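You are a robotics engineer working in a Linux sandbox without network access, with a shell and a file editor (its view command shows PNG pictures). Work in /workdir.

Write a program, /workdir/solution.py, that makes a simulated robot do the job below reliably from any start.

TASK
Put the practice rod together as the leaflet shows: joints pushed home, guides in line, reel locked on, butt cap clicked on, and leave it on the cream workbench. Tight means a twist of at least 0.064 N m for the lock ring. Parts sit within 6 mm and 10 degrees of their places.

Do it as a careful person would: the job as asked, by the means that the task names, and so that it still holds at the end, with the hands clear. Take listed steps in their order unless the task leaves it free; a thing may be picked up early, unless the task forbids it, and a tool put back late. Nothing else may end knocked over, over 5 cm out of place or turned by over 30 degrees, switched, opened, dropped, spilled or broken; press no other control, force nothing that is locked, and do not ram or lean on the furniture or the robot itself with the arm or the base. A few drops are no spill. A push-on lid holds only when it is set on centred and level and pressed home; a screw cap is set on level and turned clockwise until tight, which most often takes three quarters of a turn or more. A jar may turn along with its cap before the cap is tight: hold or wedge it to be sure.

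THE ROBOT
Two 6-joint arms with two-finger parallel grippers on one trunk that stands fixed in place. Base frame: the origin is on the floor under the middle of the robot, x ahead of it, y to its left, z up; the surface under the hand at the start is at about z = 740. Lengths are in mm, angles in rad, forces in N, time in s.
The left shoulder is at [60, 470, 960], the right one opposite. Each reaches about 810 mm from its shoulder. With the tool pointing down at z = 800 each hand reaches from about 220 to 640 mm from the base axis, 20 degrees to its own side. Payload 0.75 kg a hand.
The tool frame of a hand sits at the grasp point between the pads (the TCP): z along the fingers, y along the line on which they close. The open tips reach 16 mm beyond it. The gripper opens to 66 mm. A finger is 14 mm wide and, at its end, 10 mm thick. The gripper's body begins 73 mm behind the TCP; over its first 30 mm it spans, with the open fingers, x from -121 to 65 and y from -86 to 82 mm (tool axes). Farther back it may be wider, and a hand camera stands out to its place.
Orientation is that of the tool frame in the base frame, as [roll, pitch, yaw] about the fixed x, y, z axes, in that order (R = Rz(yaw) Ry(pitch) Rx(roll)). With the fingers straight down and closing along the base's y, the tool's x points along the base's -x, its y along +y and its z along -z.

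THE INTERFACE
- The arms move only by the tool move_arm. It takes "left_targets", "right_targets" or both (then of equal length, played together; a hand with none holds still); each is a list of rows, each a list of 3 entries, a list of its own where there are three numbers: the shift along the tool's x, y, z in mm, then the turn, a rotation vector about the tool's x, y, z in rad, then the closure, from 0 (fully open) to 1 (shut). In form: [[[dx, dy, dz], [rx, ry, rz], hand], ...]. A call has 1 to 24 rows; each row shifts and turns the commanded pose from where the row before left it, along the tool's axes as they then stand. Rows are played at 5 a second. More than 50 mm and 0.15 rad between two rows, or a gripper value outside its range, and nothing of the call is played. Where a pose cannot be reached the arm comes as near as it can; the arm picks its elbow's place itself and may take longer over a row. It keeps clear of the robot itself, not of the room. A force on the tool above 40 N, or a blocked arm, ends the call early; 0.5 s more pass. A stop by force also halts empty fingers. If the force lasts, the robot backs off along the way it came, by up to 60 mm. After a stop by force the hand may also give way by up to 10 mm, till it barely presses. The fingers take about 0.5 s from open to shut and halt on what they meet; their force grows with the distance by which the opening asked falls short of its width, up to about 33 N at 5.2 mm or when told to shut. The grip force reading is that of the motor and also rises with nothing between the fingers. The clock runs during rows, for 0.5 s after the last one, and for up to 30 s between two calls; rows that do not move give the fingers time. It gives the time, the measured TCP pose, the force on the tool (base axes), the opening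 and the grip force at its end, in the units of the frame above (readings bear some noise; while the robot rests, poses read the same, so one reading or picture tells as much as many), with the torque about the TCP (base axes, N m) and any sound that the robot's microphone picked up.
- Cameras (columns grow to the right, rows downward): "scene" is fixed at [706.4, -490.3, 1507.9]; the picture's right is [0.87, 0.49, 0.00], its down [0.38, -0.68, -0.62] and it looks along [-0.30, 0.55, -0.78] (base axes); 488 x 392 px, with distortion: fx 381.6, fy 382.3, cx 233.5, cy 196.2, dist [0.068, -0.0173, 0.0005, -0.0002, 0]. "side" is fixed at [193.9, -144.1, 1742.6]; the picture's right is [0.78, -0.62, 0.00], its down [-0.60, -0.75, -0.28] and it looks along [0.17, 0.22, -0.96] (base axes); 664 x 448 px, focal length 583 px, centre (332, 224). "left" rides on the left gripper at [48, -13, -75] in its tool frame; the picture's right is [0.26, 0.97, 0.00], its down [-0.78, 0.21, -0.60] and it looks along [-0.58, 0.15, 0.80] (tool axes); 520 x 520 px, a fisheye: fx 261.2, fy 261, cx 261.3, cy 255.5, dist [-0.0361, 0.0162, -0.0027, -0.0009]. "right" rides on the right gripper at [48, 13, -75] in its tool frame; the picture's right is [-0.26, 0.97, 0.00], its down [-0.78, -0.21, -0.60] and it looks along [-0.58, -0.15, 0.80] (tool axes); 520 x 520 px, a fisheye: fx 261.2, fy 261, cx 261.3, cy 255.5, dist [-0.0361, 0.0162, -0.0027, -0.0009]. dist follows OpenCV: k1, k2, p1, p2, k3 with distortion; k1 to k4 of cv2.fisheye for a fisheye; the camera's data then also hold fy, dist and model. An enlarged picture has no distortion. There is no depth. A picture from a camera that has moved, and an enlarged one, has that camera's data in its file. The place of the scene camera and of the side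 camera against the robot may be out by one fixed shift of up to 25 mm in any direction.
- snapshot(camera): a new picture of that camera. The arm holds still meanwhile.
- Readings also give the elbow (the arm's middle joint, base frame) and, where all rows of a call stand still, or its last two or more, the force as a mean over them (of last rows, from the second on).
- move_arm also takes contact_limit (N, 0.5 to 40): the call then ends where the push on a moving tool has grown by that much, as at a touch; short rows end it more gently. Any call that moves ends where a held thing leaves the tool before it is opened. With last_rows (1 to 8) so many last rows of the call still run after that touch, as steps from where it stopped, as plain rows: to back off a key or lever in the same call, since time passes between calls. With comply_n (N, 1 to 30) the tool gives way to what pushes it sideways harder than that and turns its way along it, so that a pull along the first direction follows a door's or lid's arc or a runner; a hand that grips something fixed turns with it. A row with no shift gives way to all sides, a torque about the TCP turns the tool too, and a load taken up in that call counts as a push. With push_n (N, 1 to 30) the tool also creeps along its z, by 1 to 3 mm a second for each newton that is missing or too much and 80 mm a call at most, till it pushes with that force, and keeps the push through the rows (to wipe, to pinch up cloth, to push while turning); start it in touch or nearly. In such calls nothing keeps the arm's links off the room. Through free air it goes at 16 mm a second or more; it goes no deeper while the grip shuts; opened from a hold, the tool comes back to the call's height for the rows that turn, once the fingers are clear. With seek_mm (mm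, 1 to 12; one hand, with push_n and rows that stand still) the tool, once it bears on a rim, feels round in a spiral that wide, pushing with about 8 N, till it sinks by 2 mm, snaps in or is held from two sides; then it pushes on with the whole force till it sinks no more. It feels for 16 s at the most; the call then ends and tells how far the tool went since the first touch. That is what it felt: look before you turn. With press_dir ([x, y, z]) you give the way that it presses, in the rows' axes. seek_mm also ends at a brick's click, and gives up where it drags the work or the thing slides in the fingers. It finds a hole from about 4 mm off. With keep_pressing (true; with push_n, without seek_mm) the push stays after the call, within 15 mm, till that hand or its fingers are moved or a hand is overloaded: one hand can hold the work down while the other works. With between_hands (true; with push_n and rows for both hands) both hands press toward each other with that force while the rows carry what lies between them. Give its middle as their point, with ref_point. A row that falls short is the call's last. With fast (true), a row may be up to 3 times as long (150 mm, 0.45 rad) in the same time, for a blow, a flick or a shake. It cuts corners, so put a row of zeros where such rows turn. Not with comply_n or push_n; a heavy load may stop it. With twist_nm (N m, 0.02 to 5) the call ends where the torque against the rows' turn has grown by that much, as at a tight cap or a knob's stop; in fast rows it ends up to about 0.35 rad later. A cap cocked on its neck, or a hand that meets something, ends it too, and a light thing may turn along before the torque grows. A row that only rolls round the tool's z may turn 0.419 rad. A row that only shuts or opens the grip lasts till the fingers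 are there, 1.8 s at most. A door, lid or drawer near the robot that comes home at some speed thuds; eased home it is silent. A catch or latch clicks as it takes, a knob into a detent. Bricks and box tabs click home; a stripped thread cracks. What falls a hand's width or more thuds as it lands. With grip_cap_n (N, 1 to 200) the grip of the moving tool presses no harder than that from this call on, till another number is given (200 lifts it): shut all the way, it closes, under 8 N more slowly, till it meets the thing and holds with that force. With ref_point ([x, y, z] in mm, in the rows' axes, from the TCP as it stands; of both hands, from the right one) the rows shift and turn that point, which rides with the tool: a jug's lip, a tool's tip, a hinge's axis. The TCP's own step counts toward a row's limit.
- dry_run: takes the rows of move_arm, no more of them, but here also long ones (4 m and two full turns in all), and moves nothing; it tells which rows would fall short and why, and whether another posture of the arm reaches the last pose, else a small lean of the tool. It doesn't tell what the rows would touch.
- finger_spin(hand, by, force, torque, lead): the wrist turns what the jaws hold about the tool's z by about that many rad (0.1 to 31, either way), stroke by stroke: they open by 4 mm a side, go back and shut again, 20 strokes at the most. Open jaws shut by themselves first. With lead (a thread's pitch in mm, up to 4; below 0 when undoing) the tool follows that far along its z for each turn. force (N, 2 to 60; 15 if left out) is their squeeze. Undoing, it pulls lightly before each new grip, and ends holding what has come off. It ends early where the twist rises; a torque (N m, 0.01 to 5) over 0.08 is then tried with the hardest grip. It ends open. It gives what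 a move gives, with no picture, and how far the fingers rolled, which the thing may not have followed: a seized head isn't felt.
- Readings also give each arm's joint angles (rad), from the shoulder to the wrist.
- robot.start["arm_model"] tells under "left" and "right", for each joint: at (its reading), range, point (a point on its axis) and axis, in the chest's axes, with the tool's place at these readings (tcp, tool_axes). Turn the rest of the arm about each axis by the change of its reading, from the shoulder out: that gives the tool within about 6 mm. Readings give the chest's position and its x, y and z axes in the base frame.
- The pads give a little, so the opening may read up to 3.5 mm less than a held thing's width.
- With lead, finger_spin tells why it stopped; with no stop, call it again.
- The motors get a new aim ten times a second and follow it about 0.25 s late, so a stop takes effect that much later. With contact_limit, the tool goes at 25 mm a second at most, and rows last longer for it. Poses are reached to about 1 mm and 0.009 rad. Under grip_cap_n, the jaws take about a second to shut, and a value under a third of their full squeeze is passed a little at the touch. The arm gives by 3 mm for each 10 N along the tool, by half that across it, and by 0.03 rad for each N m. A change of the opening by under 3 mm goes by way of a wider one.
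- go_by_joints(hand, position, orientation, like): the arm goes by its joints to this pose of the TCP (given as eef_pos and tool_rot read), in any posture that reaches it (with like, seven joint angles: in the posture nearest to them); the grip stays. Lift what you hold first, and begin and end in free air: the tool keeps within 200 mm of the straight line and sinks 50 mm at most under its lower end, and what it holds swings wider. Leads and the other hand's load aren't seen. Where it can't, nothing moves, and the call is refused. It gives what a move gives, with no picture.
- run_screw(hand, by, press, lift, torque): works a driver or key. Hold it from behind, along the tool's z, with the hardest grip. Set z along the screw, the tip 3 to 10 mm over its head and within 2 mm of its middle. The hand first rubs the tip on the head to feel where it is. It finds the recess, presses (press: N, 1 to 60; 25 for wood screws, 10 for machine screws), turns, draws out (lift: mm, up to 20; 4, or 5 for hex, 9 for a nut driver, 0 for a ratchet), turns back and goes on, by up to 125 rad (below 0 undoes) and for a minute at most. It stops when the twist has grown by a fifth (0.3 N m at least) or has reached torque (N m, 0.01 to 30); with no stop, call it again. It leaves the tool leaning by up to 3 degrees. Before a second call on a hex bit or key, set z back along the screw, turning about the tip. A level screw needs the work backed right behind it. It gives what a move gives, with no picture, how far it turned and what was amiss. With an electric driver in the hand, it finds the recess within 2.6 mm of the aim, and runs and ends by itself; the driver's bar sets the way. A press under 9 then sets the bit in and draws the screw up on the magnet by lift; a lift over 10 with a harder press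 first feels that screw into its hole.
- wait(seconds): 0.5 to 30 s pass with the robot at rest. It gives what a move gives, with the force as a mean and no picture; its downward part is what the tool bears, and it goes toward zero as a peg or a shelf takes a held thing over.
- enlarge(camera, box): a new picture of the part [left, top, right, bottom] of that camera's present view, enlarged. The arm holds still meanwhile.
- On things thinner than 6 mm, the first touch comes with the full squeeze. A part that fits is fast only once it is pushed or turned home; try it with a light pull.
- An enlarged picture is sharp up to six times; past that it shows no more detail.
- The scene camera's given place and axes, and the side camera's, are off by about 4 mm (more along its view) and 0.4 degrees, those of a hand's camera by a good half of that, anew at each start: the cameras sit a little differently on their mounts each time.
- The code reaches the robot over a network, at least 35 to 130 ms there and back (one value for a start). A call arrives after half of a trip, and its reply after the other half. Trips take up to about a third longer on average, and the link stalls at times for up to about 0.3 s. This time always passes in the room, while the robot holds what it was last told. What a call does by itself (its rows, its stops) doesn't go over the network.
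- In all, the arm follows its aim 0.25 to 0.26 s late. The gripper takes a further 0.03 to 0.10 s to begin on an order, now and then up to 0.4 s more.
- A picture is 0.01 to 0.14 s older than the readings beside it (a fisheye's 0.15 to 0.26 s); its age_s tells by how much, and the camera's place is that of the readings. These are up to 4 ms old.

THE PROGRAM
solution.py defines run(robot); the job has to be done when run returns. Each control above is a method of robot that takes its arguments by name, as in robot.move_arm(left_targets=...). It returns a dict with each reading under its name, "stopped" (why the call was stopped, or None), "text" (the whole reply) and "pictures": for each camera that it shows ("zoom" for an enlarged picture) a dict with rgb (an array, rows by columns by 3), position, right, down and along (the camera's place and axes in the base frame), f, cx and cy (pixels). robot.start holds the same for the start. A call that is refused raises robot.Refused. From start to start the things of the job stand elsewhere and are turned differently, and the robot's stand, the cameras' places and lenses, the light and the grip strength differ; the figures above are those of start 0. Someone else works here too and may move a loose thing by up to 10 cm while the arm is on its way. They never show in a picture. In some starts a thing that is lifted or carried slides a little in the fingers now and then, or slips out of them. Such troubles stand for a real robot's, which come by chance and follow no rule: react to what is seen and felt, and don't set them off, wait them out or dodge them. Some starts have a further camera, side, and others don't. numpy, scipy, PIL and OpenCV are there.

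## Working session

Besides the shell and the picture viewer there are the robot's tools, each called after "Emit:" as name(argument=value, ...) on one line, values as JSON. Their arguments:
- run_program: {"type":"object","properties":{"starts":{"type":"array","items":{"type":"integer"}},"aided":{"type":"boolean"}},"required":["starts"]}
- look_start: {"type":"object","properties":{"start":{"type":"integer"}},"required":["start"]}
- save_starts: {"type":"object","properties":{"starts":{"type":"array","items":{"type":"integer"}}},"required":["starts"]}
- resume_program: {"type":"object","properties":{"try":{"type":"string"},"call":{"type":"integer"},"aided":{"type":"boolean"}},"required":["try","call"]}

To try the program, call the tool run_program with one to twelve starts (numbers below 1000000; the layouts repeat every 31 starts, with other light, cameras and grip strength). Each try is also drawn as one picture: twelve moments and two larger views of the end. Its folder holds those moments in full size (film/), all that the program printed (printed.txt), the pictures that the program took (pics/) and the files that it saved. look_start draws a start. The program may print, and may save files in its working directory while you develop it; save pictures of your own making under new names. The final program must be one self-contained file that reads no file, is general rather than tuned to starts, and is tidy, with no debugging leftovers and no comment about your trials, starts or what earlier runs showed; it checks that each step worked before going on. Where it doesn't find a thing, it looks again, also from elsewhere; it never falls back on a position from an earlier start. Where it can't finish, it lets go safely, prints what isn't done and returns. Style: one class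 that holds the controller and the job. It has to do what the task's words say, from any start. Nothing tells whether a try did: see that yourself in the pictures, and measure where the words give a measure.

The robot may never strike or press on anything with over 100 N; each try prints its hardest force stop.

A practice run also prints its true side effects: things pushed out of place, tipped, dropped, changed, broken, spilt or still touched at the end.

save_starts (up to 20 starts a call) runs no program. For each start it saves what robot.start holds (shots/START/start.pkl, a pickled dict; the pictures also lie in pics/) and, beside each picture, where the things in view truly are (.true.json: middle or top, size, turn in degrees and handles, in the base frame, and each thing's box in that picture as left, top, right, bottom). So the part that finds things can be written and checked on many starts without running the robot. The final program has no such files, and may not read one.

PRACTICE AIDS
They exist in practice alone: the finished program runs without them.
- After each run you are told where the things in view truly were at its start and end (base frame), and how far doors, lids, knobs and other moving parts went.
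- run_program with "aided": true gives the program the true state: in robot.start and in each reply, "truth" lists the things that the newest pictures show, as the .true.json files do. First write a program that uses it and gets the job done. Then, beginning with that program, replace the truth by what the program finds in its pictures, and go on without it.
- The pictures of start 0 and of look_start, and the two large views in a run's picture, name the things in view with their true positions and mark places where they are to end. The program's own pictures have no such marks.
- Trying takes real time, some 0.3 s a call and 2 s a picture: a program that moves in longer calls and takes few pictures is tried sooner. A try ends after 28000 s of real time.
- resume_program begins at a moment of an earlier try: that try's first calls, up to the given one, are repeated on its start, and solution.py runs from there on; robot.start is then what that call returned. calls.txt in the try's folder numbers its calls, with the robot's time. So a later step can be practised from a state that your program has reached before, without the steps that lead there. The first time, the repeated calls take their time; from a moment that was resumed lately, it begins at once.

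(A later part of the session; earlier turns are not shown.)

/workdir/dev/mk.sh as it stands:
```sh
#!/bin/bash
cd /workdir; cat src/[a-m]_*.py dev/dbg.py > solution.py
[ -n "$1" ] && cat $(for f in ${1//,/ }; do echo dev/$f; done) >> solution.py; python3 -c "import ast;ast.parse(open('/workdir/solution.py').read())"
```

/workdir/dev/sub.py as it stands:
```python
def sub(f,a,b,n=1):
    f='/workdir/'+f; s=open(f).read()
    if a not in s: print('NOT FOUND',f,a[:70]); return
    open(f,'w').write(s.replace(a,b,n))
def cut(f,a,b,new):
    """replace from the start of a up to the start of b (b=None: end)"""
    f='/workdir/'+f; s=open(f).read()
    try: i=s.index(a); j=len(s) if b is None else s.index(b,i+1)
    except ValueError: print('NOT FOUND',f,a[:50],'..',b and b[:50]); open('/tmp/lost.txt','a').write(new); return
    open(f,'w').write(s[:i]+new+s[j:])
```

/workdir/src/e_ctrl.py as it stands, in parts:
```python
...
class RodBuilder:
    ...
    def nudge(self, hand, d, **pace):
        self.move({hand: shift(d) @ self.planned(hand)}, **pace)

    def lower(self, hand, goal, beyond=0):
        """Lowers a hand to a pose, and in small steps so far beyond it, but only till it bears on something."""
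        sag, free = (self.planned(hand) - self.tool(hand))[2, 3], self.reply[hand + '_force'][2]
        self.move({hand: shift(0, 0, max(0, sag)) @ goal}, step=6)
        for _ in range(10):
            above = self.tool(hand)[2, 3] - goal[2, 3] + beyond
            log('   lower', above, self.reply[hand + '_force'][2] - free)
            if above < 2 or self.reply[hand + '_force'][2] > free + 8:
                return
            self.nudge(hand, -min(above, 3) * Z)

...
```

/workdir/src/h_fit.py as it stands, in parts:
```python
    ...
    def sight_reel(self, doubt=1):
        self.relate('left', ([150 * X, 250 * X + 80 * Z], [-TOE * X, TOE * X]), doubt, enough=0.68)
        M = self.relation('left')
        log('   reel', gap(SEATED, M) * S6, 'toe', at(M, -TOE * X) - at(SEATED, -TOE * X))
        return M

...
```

```bash
cd /workdir; awk '$1>460 && $1<560' runs/045_start102/log.txt | grep -v -E "residual|band|travel|  dot" | cut -c1-170; echo ......;  awk '$1>845 && $1<890' runs/045_start102/log.txt | grep -v -E "residual|band|travel|  dot" | cut -c1-170;  echo ......;  awk '$1>990 && $1<1080' runs/045_start102/log.txt | grep -v -E "residual|band|travel|  dot" | cut -c1-170
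```

```text
 460.5     lower -2.67 0.80
 460.5     before closing [61.21 -2.84 -1.57] g 86.23
 465.0 [92] hold left white 1.09 0.57 74 at [61.49  0.8   0.51] off [-0.24  0.57  0.72] dir [-0.95 -0.   -0.31] g 86.07 w 5.80
 465.0  stage 3.54 [-1.07 -0.32  1.51  0.4  -1.03  1.88  0.08] [-0.62  0.84  1.35 -1.7   1.57 -0.99] [ 0.58  0.47  1.3   1.45  1.53 -1.95]
 472.1 [93] hold right blue 1.06 0.60 50 at [155.89  -1.01   0.43] off [-0.18 -0.81  0.72] dir [0.97 0.01 0.26] g -160.36 w 6.70
 479.6 [94] hold left white 1.07 0.60 75 at [61.1  -0.72  0.28] off [ 0.24  0.23 -0.7 ] dir [-0.95  0.   -0.33] g 86.07 w 5.80
 481.8  relate [0.97 0.97 0.95 0.77] [113, 71, 106, 100] [0.75 0.91 0.9  0.9  0.9  0.59 0.55]
 481.8     joint [20.63 -1.61  0.82] [-5.18  0.34  0.11]
 488.8  relate [0.99 0.99 0.88 0.85] [112, 81, 101, 105] [0.93 0.92 0.93]
 488.8     joint [ 5.31 -0.38 -0.64] [ 6.08  0.18 -0.05]
 493.8  relate [0.95 1.   0.93 0.84] [78, 81, 99, 103] [0.87 0.93 0.92]
 493.8     joint [ 3.78  0.49 -0.57] [ 0.67 -0.32 -0.21]
 497.6  relate [0.95 1.   0.96 0.88] [65, 82, 100, 85] [0.82 0.94 0.94]
 497.6     joint [-2.95 -0.09  0.24] [-0.76 -0.11  0.09]
 501.3  relate [0.98 1.   0.99 0.96] [49, 84, 100, 61] [0.98 0.98 0.98]
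 501.3     joint [-13.37  -0.24  -0.35] [-0.3  -0.48 -0.16]
 505.2  SOUND snap ['heard: snap']
 505.2  pushed left p [ 364.45  -17.21 1036.92] lag [ -7.6  -65.07 -12.86 -25.32  -1.42  -1.17] F [-0.2, 5.2, -13.0] w 5.90 23.00  
 505.2  pushed right p [ 358.26  -39.66 1122.57] lag [ 10.82  19.5   14.81 -16.58 -14.65  -4.19] F [0.3, -3.1, 7.7] w 6.70 22.60  
 506.2  relate [0.94 0.99 0.99 0.69] [31, 84, 98, 60] [0.9  0.9  0.9  0.88 0.89 0.87 0.88]
 506.2     joint [-24.51  -2.56  -0.13] [-8.39 -0.21  3.51]
 506.2  SETBACK 1 the dots of the blue and white parts are out of line join < step < attempt
 514.3  SOUND pop ['heard: pop']
 514.3 [107] hold left white 1.08 0.61 81 at [60.91 -2.19 -0.38] off [ 0.76  0.01 -2.09] dir [-0.94 -0.   -0.34] g 100.18 w 5.80
 514.3 [108] hold right blue 1.11 0.60 50 at [155.87  -0.98   1.01] off [-0.32 -0.52  1.27] dir [0.97 0.01 0.25] g -157.37 w 6.70
 514.3  stage 3.64 [-1.12  0.43  1.43  1.28 -0.75  1.81 -0.53] [-0.54  0.88  1.26 -1.56  1.73 -0.9 ] [ 0.7   0.59  1.    1.28  1.49 -1.88]
 520.3 [109] hold right blue 1.09 0.67 51 at [155.85  -0.82   0.31] off [-0.14 -0.64  0.59] dir [0.97 0.01 0.25] g -157.33 w 6.70
 524.7 [110] hold left white 1.07 0.59 74 at [61.1  -1.23 -0.06] off [ 0.41  0.16 -1.15] dir [-0.94 -0.   -0.33] g 100.26 w 5.80
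 527.1  relate [0.96 0.98 0.98 0.85] [110, 71, 105, 106] [0.78 0.92 0.94]
 527.1     joint [18.75 -0.57 -0.55] [ 8.41 -0.06 -0.43]
 532.6  relate [0.92 0.99 0.97 0.81] [111, 81, 97, 97] [0.92 0.92 0.92]
 532.6     joint [ 0.93 -0.44 -0.37] [ 1.3  -0.56 -0.09]
 537.3  relate [0.92 0.99 0.96 0.79] [111, 81, 99, 107] [0.76 0.91 0.91]
 537.3     joint [ 2.65 -0.39 -1.36] [ 1.   -0.38  0.29]
 542.1  relate [0.96 0.99 0.96 0.77] [111, 80, 98, 105] [0.92 0.92 0.92]
 542.1     joint [ 3.44  0.48 -0.22] [-1.02 -0.05 -0.43]
 546.0  relate [0.99 0.99 0.99 0.78] [59, 82, 98, 76] [0.94 0.93 0.93]
 546.0     joint [-6.77 -0.25  0.37] [ 1.14 -0.03 -0.12]
 550.3  relate [1.   0.99 0.97 0.86] [45, 83, 100, 56] [0.81 0.95 0.95]
 550.3     joint [-15.93  -0.34  -0.01] [-0.69 -0.06  0.18]
 554.4  SOUND snap ['heard: snap']
 554.4  pushed left p [ 369.63   36.85 1020.89] lag [ -7.43 -65.18   1.17 -18.41   0.68  -8.45] F [11.6, -2.4, -10.6] w 5.90 22.70  
 554.4  pushed right p [ 349.46   18.72 1106.12] lag [ 9.45  3.06  6.61 -6.45 -7.07 -1.03] F [3.3, -0.5, 4.7] w 6.70 22.90  
 555.4  relate [0.9  0.99 0.99 1.  ] [34, 85, 98, 31] [0.97 0.97 0.97]
 555.4     joint [-24.26  -0.02   0.08] [-0.74  0.26  0.25]
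......
 851.2 [172] see right reel 0.97 0.59 358 [ 4.75  2.35  0.41 -0.5   0.67 -0.1 ]
 854.0 [173] see right reel 0.94 0.52 379 [-0.49  0.2  -0.93 -0.03  0.02  0.18]
 854.0     off [  0.74  -0.46 -36.42]
 857.1     lower 0.37 -0.80
 857.1     before closing [ 0.34  4.36 43.7 ] g 89.94
 862.1  SETBACK 1 stopped in row 4 (right hand): the held thing left the tool; the commanded pose is now the measured one play < move < nudge < pick < step
 862.1 [174] hold left butt 1.01 0.43 317 at [139.39  -0.43  -0.45] off [-0.16 -0.03  0.59] dir [0.97 0.01 0.26] g -46.69 w 24.10
 869.7 [175] lookout right [ 398.84 -143.97 1014.34]
 869.7 [176] spot right reel 0.95 [453.4  -73.1  759.54] reel 0.97 0.66
 869.7  PICK right reel [453.4  -73.1  759.54] cost 0.00 z [ 0.  0. -1.]
 877.9 [177] see right reel 0.95 0.58 348 [ 3.42  1.2   1.02 -0.46  0.56 -0.44]
 880.4 [178] see right reel 0.95 0.53 378 [-0.28 -0.01 -1.03 -0.2   0.24  0.32]
 880.4     off [  0.71  -1.34 -37.05]
 882.9 [179] see right reel 0.93 0.52 379 [-0.18  1.03  0.74  0.04 -0.03  0.03]
 882.9     off [  0.44   0.85 -35.49]
 886.1     lower 1.61 4.20
 886.1     before closing [ 1.14  5.6  43.41] g 89.90
......
 997.3 [193] hold right ring 0.81 0.00 118 at [12.71  2.72 -1.5 ] off [-3.83  0.06 -0.39] dir [-0.51  0.   -0.86] g 60.37 w 27.60
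 999.0  relate [0.91 0.9 ] [191, 227] [0.9 0.9 0.9]
 999.0     end [331.43  -1.71  -5.89] dir [-0.12  0.28]
1003.6  relate [0.91 0.86] [201, 171] [0.88 0.88 0.88]
1003.6     end [282.56  -1.8    2.3 ] dir [ 0.08 -0.75]
1007.9  relate [0.91 0.91] [201, 169] [0.91 0.9  0.9 ]
1007.9     end [283.53   0.69  -0.16] dir [0.05 0.01]
1011.5  relate [0.9  0.97] [202, 116] [0.94 0.63 0.92]
1011.5     end [267.21   0.25  -1.61] dir [0.28 0.05]
1015.1  relate [0.9  0.92] [202, 126] [0.91 0.63 0.91]
1015.1     end [260.23   1.58  -0.64] dir [0.19 0.05]
1018.6  relate [0.91 0.92] [195, 118] [0.87 0.91 0.91]
1018.6     end [260.6    2.38  -0.21] dir [-0.35 -0.32]
1022.1  relate [0.88 0.88] [202, 150] [0.76 0.57 0.88]
1022.1     end [260.27   2.16  -0.83] dir [-0.23 -0.87]
1022.1  SETBACK 1 the ring does not reach the thread fit_ring < step < attempt
1027.9 [201] hold left butt 0.92 0.29 489 at [139.42  -0.68  -0.68] off [-0.24 -0.03  0.93] dir [ 0.97 -0.    0.25] g -46.56 w 24.10
1027.9 [202] hold right ring 0.82 0.00 118 at [12.69  2.84 -1.49] off [-3.93  0.13 -0.39] dir [-0.5   0.01 -0.86] g 61.40 w 27.60
1027.9  stage 2.74 [ 0.82 -0.2   0.05 -0.64  0.34  2.    0.88] [-0.98  0.37  1.96 -0.81 -0.89 -0.8 ] [ 0.32  0.66  1.6  -1.61 -1.53 -1.23]
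1035.7 [203] hold left butt 0.95 0.35 488 at [139.46  -0.68  -0.68] off [-0.24 -0.03  0.93] dir [ 0.97 -0.    0.25] g -46.43 w 24.10
1038.6 [204] hold right ring 0.84 0.00 118 at [12.72  2.86 -1.48] off [-3.93  0.14 -0.34] dir [-0.5   0.01 -0.86] g 61.72 w 27.60
1040.4  relate [0.93 0.85] [192, 234] [0.7  0.84 0.89]
1040.4     end [328.89  -4.22  -3.3 ] dir [0.14 0.04]
1045.0  relate [0.95 0.9 ] [201, 156] [0.88 0.92 0.91]
1045.0     end [282.85   0.37   0.22] dir [-0.1  -0.33]
1048.5  relate [0.94 0.86] [202, 122] [0.9  0.89 0.89]
1048.5     end [268.12  -0.36   0.29] dir [-0.05 -0.56]
1051.3  relate [0.95 0.96] [202, 125] [0.96 0.95 0.9 ]
1051.3     end [260.63   0.41  -0.6 ] dir [-0.02  0.27]
1054.0  relate [0.98 0.93] [178, 113] [0.96 0.95 0.95]
1054.0     end [251.25  -0.46  -0.31] dir [-0.02  0.04]
1058.8 [210]    ring 250.30 250.49 1.01 0.95 0.93
1058.8     off [ -2.73  -5.35  -1.68   1.4    5.36 -29.6 ]
1062.4 [211]    ring 250.43 250.85 1.00 0.94 0.95
1062.4     off [-1.5  -0.85 -1.37 -0.15  0.93 -5.03]
1066.2     roll -1.51 -2.48 False Mz 0.023
1066.2 [212]    ring 250.71 250.56 1.04 0.89 0.93
1066.2     off [-0.13 -1.   -0.6   1.43 -0.23  0.3 ]
1073.7     roll 5.30 2.79 False Mz -0.038
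1073.7  CRASH Traceback (most recent call last):
```

```bash
cd /workdir/dev; python3 fake.py 16 & python3 fake.py 27; wait
```

```text
27 ok sim 716 cpu 156 st 2 2 0 2 1 2 1 4 2 4 5 2 2 6 2 10 look 3 picks lring:-20 rbutt:20 rreel:0 rring:5 rcap:0 free -107 -98
16 ok sim 758 cpu 173 st 2 3 0 2 1 2 1 3 2 5 5 2 2 6 2 10 look 2 picks lcap:-12 rbutt:0 rreel:0 rring:26 rcap:0 free -110 -117
```

Emit:
run_program(starts=[78])

```text
start 78: the program ran to its end; ended at 1562 s after 666 calls; force stops 1, the hardest at 51 N; side effects: none; picture: runs/046_start78/film.png
truly, at the start (base frame, mm): cream workbench top [575.0, 30.0, 740.0], turned -90.0 degrees; red-banded rod section middle [519.0, 197.0, 764.0], turned -92.0 degrees; yellow-banded rod section middle [458.0, 200.0, 764.0], turned 84.0 degrees; green-banded rod section middle [585.0, 189.0, 765.0], turned -95.0 degrees; blue-banded rod section middle [488.0, 198.0, 758.0], turned -5.0 degrees; white-banded rod section middle [563.0, 191.0, 766.0], turned 86.0 degrees; cork-gripped butt section middle [578.0, -210.0, 766.0], turned -83.0 degrees; small fly reel middle [432.0, -28.0, 758.0], turned 147.0 degrees; lock ring middle [511.0, 17.0, 748.0], turned -153.0 degrees; butt cap middle [586.0, 33.0, 750.0], turned -140.0 degrees; blue small fly reel spool middle [426.0, -31.0, 775.0], turned to 0.0 degrees (shut 0.0, open 360.0); blue small fly reel drag knob middle [426.0, -29.0, 743.0], turned to 0.0 degrees (shut 0.0, open 300.0); section rest middle [522.0, 195.0, 754.0], turned -95.0 degrees; grip rest middle [577.0, -200.0, 752.0], turned -83.0 degrees
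truly, at the end (base frame, mm): cream workbench top [575.0, 30.0, 740.0], turned -90.0 degrees; red-banded rod section middle [292.0, 512.0, 744.0], turned -169.0 degrees; yellow-banded rod section middle [317.0, 336.0, 745.0], turned -169.0 degrees; green-banded rod section middle [343.0, 162.0, 747.0], turned -168.0 degrees; blue-banded rod section middle [366.0, -13.0, 749.0], turned -167.0 degrees; white-banded rod section middle [391.0, -187.0, 751.0], turned -166.0 degrees; cork-gripped butt section middle [430.0, -398.0, 753.0], turned -165.0 degrees; small fly reel middle [397.0, -483.0, 759.0], turned -162.0 degrees; lock ring middle [447.0, -511.0, 754.0], turned -172.0 degrees; butt cap middle [451.0, -534.0, 755.0], turned 9.0 degrees
truly, parts that move: blue small fly reel spool turns from 0 (shut) to 360 (open) degrees: 0 at the start, 0 to 0 on the way, -0 at the end; blue small fly reel drag knob turns from 0 (shut) to 300 (open) degrees: 0 at the start, 0 to 0 on the way, -0 at the end; blue small fly reel spool turns from 0 (shut) to 360 (open) degrees: -0 at the start, -0 to -0 on the way, -0 at the end; blue small fly reel drag knob turns from 0 (shut) to 300 (open) degrees: 0 at the start, 0 to 0 on the way, 0 at the end; blue small fly reel spool turns from 0 (shut) to 360 (open) degrees: -0 at the start, -0 to -0 on the way, -0 at the end; blue small fly reel drag knob turns from 0 (shut) to 300 (open) degrees: 0 at the start, 0 to 0 on the way, 0 at the end; blue small fly reel spool turns from 0 (shut) to 360 (open) degrees: -0.4 at the start, -0.4 to -0.4 on the way, -0.4 at the end; blue small fly reel drag knob turns from 0 (shut) to 300 (open) degrees: 0 at the start, 0 to 0 on the way, 0 at the end
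The rod is put together and lies on the bench.
```

View /workdir/runs/046_start78/film.png

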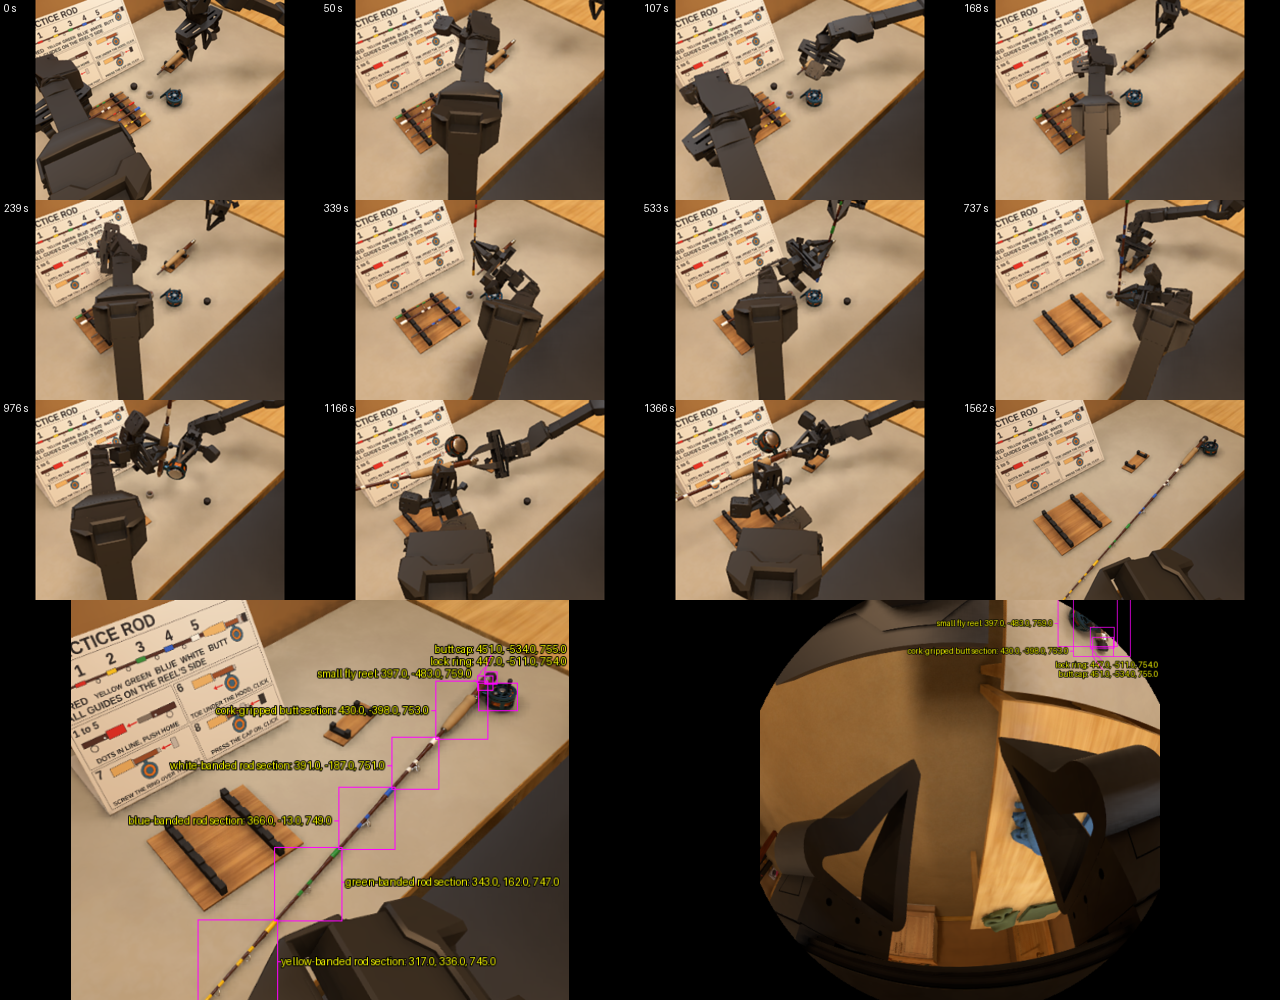

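```bash
cd /workdir; r=046_start78; grep -E "SETBACK|DONE|MISSED|BLOCKED|SOUND|TROUBLE|SHORT" runs/$r/log.txt | cut -c1-190;  awk '/PICK right ring/{f=1} f' runs/$r/log.txt | grep -E "  roll|  ring|hold left|lower|down|see " | cut -c1-130 | sed 's/at \[.*\] g/g/'
```

```text
 148.8  DONE yellow 41
 325.3  SOUND snap ['heard: snap']
 333.8  DONE yellow 142
 424.6  SOUND snap ['heard: snap']
 433.4  DONE green 195
 498.9  SHORT [-0.71  0.69  1.44  1.09  0.04  1.48] [-0.67  0.71  1.65  1.12 -1.33  2.44]
 533.2  SOUND snap ['heard: snap']
 541.8  DONE blue 253
 638.0  SOUND snap ['heard: snap']
 646.3  DONE white 308
 770.7  SETBACK 1 the butt part has rolled in the right hand sight_joint < <lambda> < line_up < join < step
 823.6  SOUND snap ['heard: snap']
 837.2  DONE butt 389
1052.7  SOUND snap ['heard: snap']
1057.0  DONE reel 456
1292.0  DONE ring 558
1369.8  SOUND snap ['heard: snap']
1374.2  DONE cap 600
1402.7  SHORT [ 0.44  0.52  1.7   0.1  -0.01  1.95] [0.55 0.45 1.65 1.54 1.52 1.01]
1476.0  SETBACK 1 stopped in row 1 (right hand): the force on the tool passed its limit at 51 N (the readings are from after the stop); the commanded pose is now the measured one play < grip
1066.3 [173] see right ring 0.87 0.00 114 [ 2.93  1.65  0.29  0.01  0.28 -0.  ]
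1068.8 [174] see right ring 0.92 0.00 128 [-0.27  0.41  1.05 -0.05  0.2  -0.  ]
1071.0     lower 0.78 -0.20
1092.4 [176] hold left butt 0.84 0.37 482 g -46.07 w 24.20
1126.2 [183]    ring 250.30 250.42 1.12 0.93 0.97
1129.8 [184]    ring 250.38 250.70 1.08 0.96 0.99
1133.6     roll -4.55 -2.45 False Mz -0.010
1133.6 [185]    ring 250.59 250.57 0.94 0.93 0.95
1144.3     roll 5.34 2.82 False Mz -0.028
1144.3 [186] hold left butt 0.83 0.35 488 g -46.38 w 24.
1149.6 [187]    ring 249.31 249.35 0.98 0.93 0.97
1155.7     roll -5.31 -2.46 False Mz -0.006
1155.7 [188]    ring 249.33 249.35 0.93 0.90 0.95
1166.2     roll 5.30 2.82 False Mz -0.073
1166.2 [189] hold left butt 0.82 0.36 486 g -46.07 w 24.
1171.3 [190]    ring 248.09 248.11 0.98 0.90 0.95
1177.3     roll -5.29 -2.46 False Mz -0.031
1177.3 [191]    ring 248.10 248.09 0.93 0.88 0.96
1185.4     roll 5.30 2.82 False Mz -0.009
1185.4 [192] hold left butt 0.84 0.38 473 g -44.40 w 24.
1190.8 [193]    ring 246.84 246.99 1.00 0.91 0.96
1195.3     roll -5.30 -2.46 False Mz -0.006
1195.3 [194]    ring 246.94 246.90 0.93 0.90 0.96
1206.6     roll 5.32 2.82 False Mz -0.058
1206.6 [195] hold left butt 0.85 0.40 477 g -44.04 w 24.
1210.8 [196]    ring 245.65 245.77 0.98 0.94 0.96
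1215.4     roll -5.30 -2.47 False Mz 0.027
1215.4 [197]    ring 245.73 245.75 0.94 0.90 0.96
1220.8     roll 0.61 -1.85 False Mz -0.049
1220.8 [198] hold left butt 0.84 0.36 477 g -44.29 w 24.
1224.9     roll 0.22 -1.63 False Mz 0.003
1224.9 [199] hold left butt 0.84 0.36 477 g -44.21 w 24.
1229.4     roll 0.22 -1.41 False Mz -0.083
1229.4 [200] hold left butt 0.84 0.36 478 g -44.35 w 24.
1233.5     roll 0.22 -1.19 False Mz -0.013
1233.5 [201] hold left butt 0.84 0.37 479 g -44.28 w 24.
1238.4     roll 0.22 -0.97 False Mz -0.039
1238.4 [202] hold left butt 0.84 0.37 482 g -44.82 w 24.
1243.3     roll 0.22 -0.75 False Mz -0.074
1243.3 [203] hold left butt 0.85 0.36 480 g -43.97 w 24.
1248.4     roll 0.22 -0.53 False Mz 0.017
1248.4 [204] hold left butt 0.83 0.36 486 g -44.69 w 24.
1253.0     roll 0.22 -0.31 False Mz -0.021
1253.0 [205] hold left butt 0.84 0.35 481 g -43.55 w 24.
1257.6     roll 0.22 -0.09 False Mz -0.084
1257.6 [206] hold left butt 0.84 0.33 481 g -43.39 w 24.30
1262.1     roll 0.22 0.12 False Mz -0.053
1262.1 [207] hold left butt 0.85 0.34 482 g -43.42 w 24.30
1267.1     roll 0.22 0.35 False Mz -0.093
1267.1 [208] hold left butt 0.82 0.33 487 g -44.36 w 24.30
1271.8     roll 0.22 0.56 False Mz -0.100
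1271.8 [209] hold left butt 0.84 0.36 483 g -44.39 w 24.30
1276.6     roll 0.22 0.78 False Mz -0.123
1276.6 [210] hold left butt 0.84 0.36 476 g -43.51 w 24.30
1281.2     roll 0.22 0.99 False Mz -0.168
1281.2 [211] hold left butt 0.84 0.36 477 g -43.97 w 24.30
1286.1     roll 0.22 1.22 False Mz -0.126
1286.1 [212] hold left butt 0.93 0.43 455 g -35.11 w 23.90
1300.4 [213] see right cap 1.18 0.93 68 [ 2.52  0.19  1.47 -0.37  0.09 -0.  ]
1302.7 [214] see right cap 1.15 0.91 79 [-1.18  0.69  0.47  0.11  0.   -0.  ]
1304.4 [215] see right cap 1.17 0.90 80 [ 0.27  0.01  0.22  0.16 -0.03 -0.  ]
1306.5     lower -1.11 7.40
1316.5 [217] hold left butt 0.88 0.44 451 g -34.97 w 23.70
1392.2 [228] hold left butt 0.79 0.25 450 g -34.14 w 23.
1409.5 [229] see right butt 1.00 0.51 558 [ 0.57 -2.01  1.33 -0.03 -0.29  0.13]
1413.7 [230] see right butt 1.00 0.45 553 [ 1.27 -0.08 -0.94  0.15  0.26 -0.07]
1467.8     lower 17.24 0.50
1469.0     lower 14.23 0.20
1470.2     lower 11.43 0.60
1471.5     lower 8.07 4.00
1472.7     lower 7.32 9.70
1472.7  down right p [ 414.27 -356.23  756.45] lag [ -2.18   2.56  -2.7    5.29 -10.11  -6.81] F [-6.0, -1.1, 11.9] w 21.30 25.10 
1476.0  SETBACK 1 stopped in row 1 (right hand): the force on the tool passed its limit at 51 N (the readings are from after the s
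1500.8 [237] see right butt 1.07 0.81 592 [ 1.39  0.11 -2.06 -0.27  0.41  0.06]
1505.2 [238] see right butt 1.03 0.81 622 [ 0.14 -0.02 -0.44 -0.09 -0.03  0.02]
1509.5     lower -0.07 1.80
1535.2     lower 16.76 0.20
1536.4     lower 13.04 -0.20
1537.7     lower 11.20 -0.30
1539.0     lower 7.85 2.60
1540.3     lower 6.78 6.90
1541.5     lower 5.30 11.40
1541.5  down right p [ 413.05 -334.88  756.52] lag [ 5.25 18.27 -1.75 -4.34 -3.62 -1.97] F [-4.2, -1.9, 14.0] w 17.70 24.80  
1547.5 [243] see right butt 1.08 0.80 546 [ 0.03 -0.25 -0.71 -0.22  3.59 -0.  ]
```

```bash
cd /workdir; for r in 045_start102 045_start76 046_start78; do echo $r; ls -l --time-style=full-iso runs/$r/d001.jpg runs/$r/d100.jpg runs/$r/log.txt runs/$r/film.png | awk '{print $7,$9}'; done; nproc; uptime; awk '$1>837 && $1<1060' runs/046_start78/log.txt | grep -v -E "residual|band|travel|  dot" | cut -c1-150 | tail -32
```

```text
045_start102
19:07:56.930614959 runs/045_start102/d001.jpg
19:17:45.291443956 runs/045_start102/d100.jpg
00:00:00.000000000 runs/045_start102/film.png
19:31:31.541683170 runs/045_start102/log.txt
045_start76
19:07:58.303204059 runs/045_start76/d001.jpg
19:16:32.945121009 runs/045_start76/d100.jpg
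00:00:00.000000000 runs/045_start76/film.png
19:30:36.657681692 runs/045_start76/log.txt
046_start78
19:37:33.441954727 runs/046_start78/d001.jpg
19:48:27.970633694 runs/046_start78/d100.jpg
00:00:00.000000000 runs/046_start78/film.png
20:11:16.951770489 runs/046_start78/log.txt
2
 20:13:10 up  3:54,  0 users,  load average: 0.17, 0.33, 0.39
 870.2 [150] see left butt 0.90 0.49 318 [-0.3  -0.73 -0.2  -0.53  0.32 -1.43]
 874.3     before closing [136.17   0.62  -0.94] g -46.71
 880.2 [151] hold left butt 0.85 0.30 321 at [135.59  -0.42  -0.49] off [-0.17 -0.07  0.62] dir [0.96 0.01 0.27] g -46.11 w 24.30
 880.2  PICK right reel [460.4  -33.3  762.35] cost 0.00 z [ 0.  0. -1.]
 897.4 [152] see right reel 1.04 0.63 350 [ 3.72  2.43 -2.19  0.46  0.34 -0.12]
 900.2 [153] see right reel 1.03 0.61 358 [ 0.85  0.38  0.53 -0.22  0.1   0.12]
 900.2     off [ -0.44   0.13 -33.59]
 903.4     lower -0.66 2.50
 903.4     before closing [ 0.25  3.35 42.34] g 90.36
 907.9 [154] hold right reel 1.01 0.58 361 at [-0.17  4.76 41.52] off [-1.2   0.17  0.73] dir [0.   1.   0.01] g 91.57 w 60.70
 907.9  stage 1.70 [ 0.41  0.45 -0.05  0.77  0.22 -0.28  0.01] [-0.55  0.46  1.51  1.67 -1.13 -1.09] [ 0.59  0.78  1.45 -1.62 -1.44 -0.76]
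 915.2 [155] hold left butt 0.86 0.30 319 at [135.58  -0.43  -0.5 ] off [-0.17 -0.08  0.63] dir [0.96 0.   0.26] g -47.06 w 24.30
 928.9 [156] hold right reel 0.83 0.13 358 at [-0.71 15.7  39.19] off [-4.76  0.17 11.27] dir [-0.15  0.99 -0.02] g 95.83 w 60.40
 933.6  relate [0.82 0.81 0.74 0.97] [329, 532, 339, 302] [0.83 0.83 0.83]
 933.6     reel [17.31 -4.55 11.9  -0.61  0.24 -0.44] toe [17.31 -4.31 12.03]
 943.6  relate [0.84 0.86 0.59 0.88] [247, 539, 295, 299] [0.75 0.76 0.76 0.78 0.74 0.77 0.73]
 943.6     reel [12.25  1.58  0.16 -0.67  0.19  0.96] toe [12.26  1.06  0.27]
 960.2  relate [0.86 0.81 0.61 0.92] [243, 531, 313, 298] [0.79 0.78 0.78 0.77 0.79 0.76 0.77]
 960.2     reel [13.04  3.42  1.86  0.5  -0.49 -0.33] toe [13.04  3.6   1.59]
 977.3  relate [0.85 0.83 0.61 0.94] [246, 531, 305, 304] [0.81 0.79 0.8  0.78 0.78 0.77 0.77]
 977.3     reel [11.94  0.77  0.91  0.1  -0.3  -0.58] toe [11.94  1.09  0.75]
 993.7  relate [0.85 0.82 0.63 0.95] [245, 531, 307, 300] [0.77 0.8  0.81 0.78 0.8  0.77 0.77]
 993.7     reel [11.67  1.41  2.68  0.17 -0.16 -0.12] toe [11.67  1.48  2.6 ]
1010.5  relate [0.88 0.85 0.6  0.94] [242, 538, 314, 253] [0.81 0.82 0.82 0.79 0.81 0.78 0.8 ]
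1010.5     reel [ 9.16  2.92 -0.18  0.2   0.32  0.27] toe [ 9.16  2.78 -0.01]
1025.4  relate [0.87 0.86 0.61 0.9 ] [238, 534, 333, 264] [0.81 0.8  0.79 0.79 0.79 0.78 0.78]
1025.4     reel [ 3.69  1.46 -0.08 -0.4  -0.25 -0.29] toe [ 3.69  1.61 -0.22]
1038.0  relate [0.88 0.83 0.57 0.93] [238, 532, 328, 269] [0.76 0.79 0.8  0.78 0.78 0.77 0.77]
1038.0     reel [ 0.92  0.91 -0.11 -0.6   0.15 -0.03] toe [ 0.92  0.93 -0.03]
1052.7  SOUND snap ['heard: snap']
1057.0  DONE reel 456
1057.0  PICK right ring [502.91  11.11 740.54] cost 21.20 z [ 0.3   0.17 -0.94]
```

```bash
cd /workdir; for r in runs/03[79]* runs/04[0-4]*; do echo -n "$r "; ls -l --time-style=full-iso $r/d001.jpg $r/log.txt | awk '{printf "%s ", substr($7,1,8)}'; tail -30 $r/log.txt | awk '$1+0>0{t=$1} END{print t}'; done
```

```text
runs/037_start11 12:22:47 12:30:05 
runs/037_start22 12:22:45 12:34:26 
runs/037_start23 12:22:47 12:24:55 
runs/037_start25 12:23:18 12:42:11 700.9
runs/037_start28 12:23:17 12:26:47 163.9
runs/037_start3 12:22:46 12:38:34 
runs/037_start4 12:23:15 12:25:15 
runs/037_start8 12:23:14 12:42:51 705.1
runs/039_start11 12:51:55 13:17:37 876.2
runs/039_start22 12:51:54 12:55:05 161.5
runs/039_start3 12:52:18 13:03:59 451.9
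runs/039_start4 12:51:56 13:10:50 659.9
runs/039_start5 12:52:22 13:18:38 924.6
runs/039_start8 12:51:55 13:21:12 925.8
runs/040_start31 
runs/040_start34 
runs/040_start35 
runs/040_start37 
runs/040_start43 
runs/040_start53 
runs/041_start0 
runs/042_start45 
runs/042_start48 
runs/042_start51 
runs/042_start63 
runs/042_start66 
runs/042_start71 
runs/043_start48 16:28:36 17:11:57 1715.6
runs/043_start63 16:28:33 17:35:27 2567.8
runs/043_start66 16:28:33 17:33:50 2636.1
runs/044_start74 18:03:57 18:48:07 2090.8
runs/044_start82 18:03:59 18:56:12 2372.3ls: cannot access 'runs/040_start31/d001.jpg': No such file or directory
ls: cannot access 'runs/040_start31/log.txt': No such file or directory
tail: cannot open 'runs/040_start31/log.txt' for reading: No such file or directory
ls: cannot access 'runs/040_start34/d001.jpg': No such file or directory
ls: cannot access 'runs/040_start34/log.txt': No such file or directory
tail: cannot open 'runs/040_start34/log.txt' for reading: No such file or directory
ls: cannot access 'runs/040_start35/d001.jpg': No such file or directory
ls: cannot access 'runs/040_start35/log.txt': No such file or directory
tail: cannot open 'runs/040_start35/log.txt' for reading: No such file or directory
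ls: cannot access 'runs/040_start37/d001.jpg': No such file or directory
ls: cannot access 'runs/040_start37/log.txt': No such file or directory
tail: cannot open 'runs/040_start37/log.txt' for reading: No such file or directory
ls: cannot access 'runs/040_start43/d001.jpg': No such file or directory
ls: cannot access 'runs/040_start43/log.txt': No such file or directory
tail: cannot open 'runs/040_start43/log.txt' for reading: No such file or directory
ls: cannot access 'runs/040_start53/d001.jpg': No such file or directory
ls: cannot access 'runs/040_start53/log.txt': No such file or directory
tail: cannot open 'runs/040_start53/log.txt' for reading: No such file or directory
ls: cannot access 'runs/041_start0/d001.jpg': No such file or directory
ls: cannot access 'runs/041_start0/log.txt': No such file or directory
tail: cannot open 'runs/041_start0/log.txt' for reading: No such file or directory
ls: cannot access 'runs/042_start45/d001.jpg': No such file or directory
ls: cannot access 'runs/042_start45/log.txt': No such file or directory
tail: cannot open 'runs/042_start45/log.txt' for reading: No such file or directory
ls: cannot access 'runs/042_start48/d001.jpg': No such file or directory
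ls: cannot access 'runs/042_start48/log.txt': No such file or directory
tail: cannot open 'runs/042_start48/log.txt' for reading: No such file or directory
ls: cannot access 'runs/042_start51/d001.jpg': No such file or directory
ls: cannot access 'runs/042_start51/log.txt': No such file or directory
tail: cannot open 'runs/042_start51/log.txt' for reading: No such file or directory
ls: cannot access 'runs/042_start63/d001.jpg': No such file or directory
ls: cannot access 'runs/042_start63/log.txt': No such file or directory
tail: cannot open 'runs/042_start63/log.txt' for reading: No such file or directory
ls: cannot access 'runs/042_start66/d001.jpg': No such file or directory
ls: cannot access 'runs/042_start66/log.txt': No such file or directory
tail: cannot open 'runs/042_start66/log.txt' for reading: No such file or directory
ls: cannot access 'runs/042_start71/d001.jpg': No such file or directory
ls: cannot access 'runs/042_start71/log.txt': No such file or directory
tail: cannot open 'runs/042_start71/log.txt' for reading: No such file or directory
```

```bash
cd /workdir/dev; cat > /tmp/ed.py <<'E'
from sub import *
sub('src/e_ctrl.py','''            if above < 2 or self.reply[hand + '_force'][2] > free + 8:
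                return
''','''            if self.reply[hand + '_force'][2] > free + 8:
                return self.nudge(hand, 3 * Z)
            if above < 2:
                return
''')
sub('src/e_ctrl.py','''"""Lowers a hand to a pose, and in small steps so far beyond it, but only till it bears on something."""''','''"""Lowers a hand to a pose, and in small steps so far beyond it. Where it bears on something, it eases off and stays."""''')
sub('src/h_fit.py',"enough=0.68","enough=0.55")
E
PYTHONPATH=. python3 /tmp/ed.py; ./mk.sh
df -h /workdir | tail -1; du -sh ../runs; timeout 280 python3 fake.py 12
```

```text
/dev/vda        252G  4.8G   77G   6% /
3.2G	../runs
12 ok sim 780 cpu 114 st 2 3 1 2 1 3 1 4 2 4 5 2 2 6 2 11 look 2 picks lring:-20 rbutt:185 rbutt:0 rreel:21 rring:0 rcap:31 free -107 -75 -48
```

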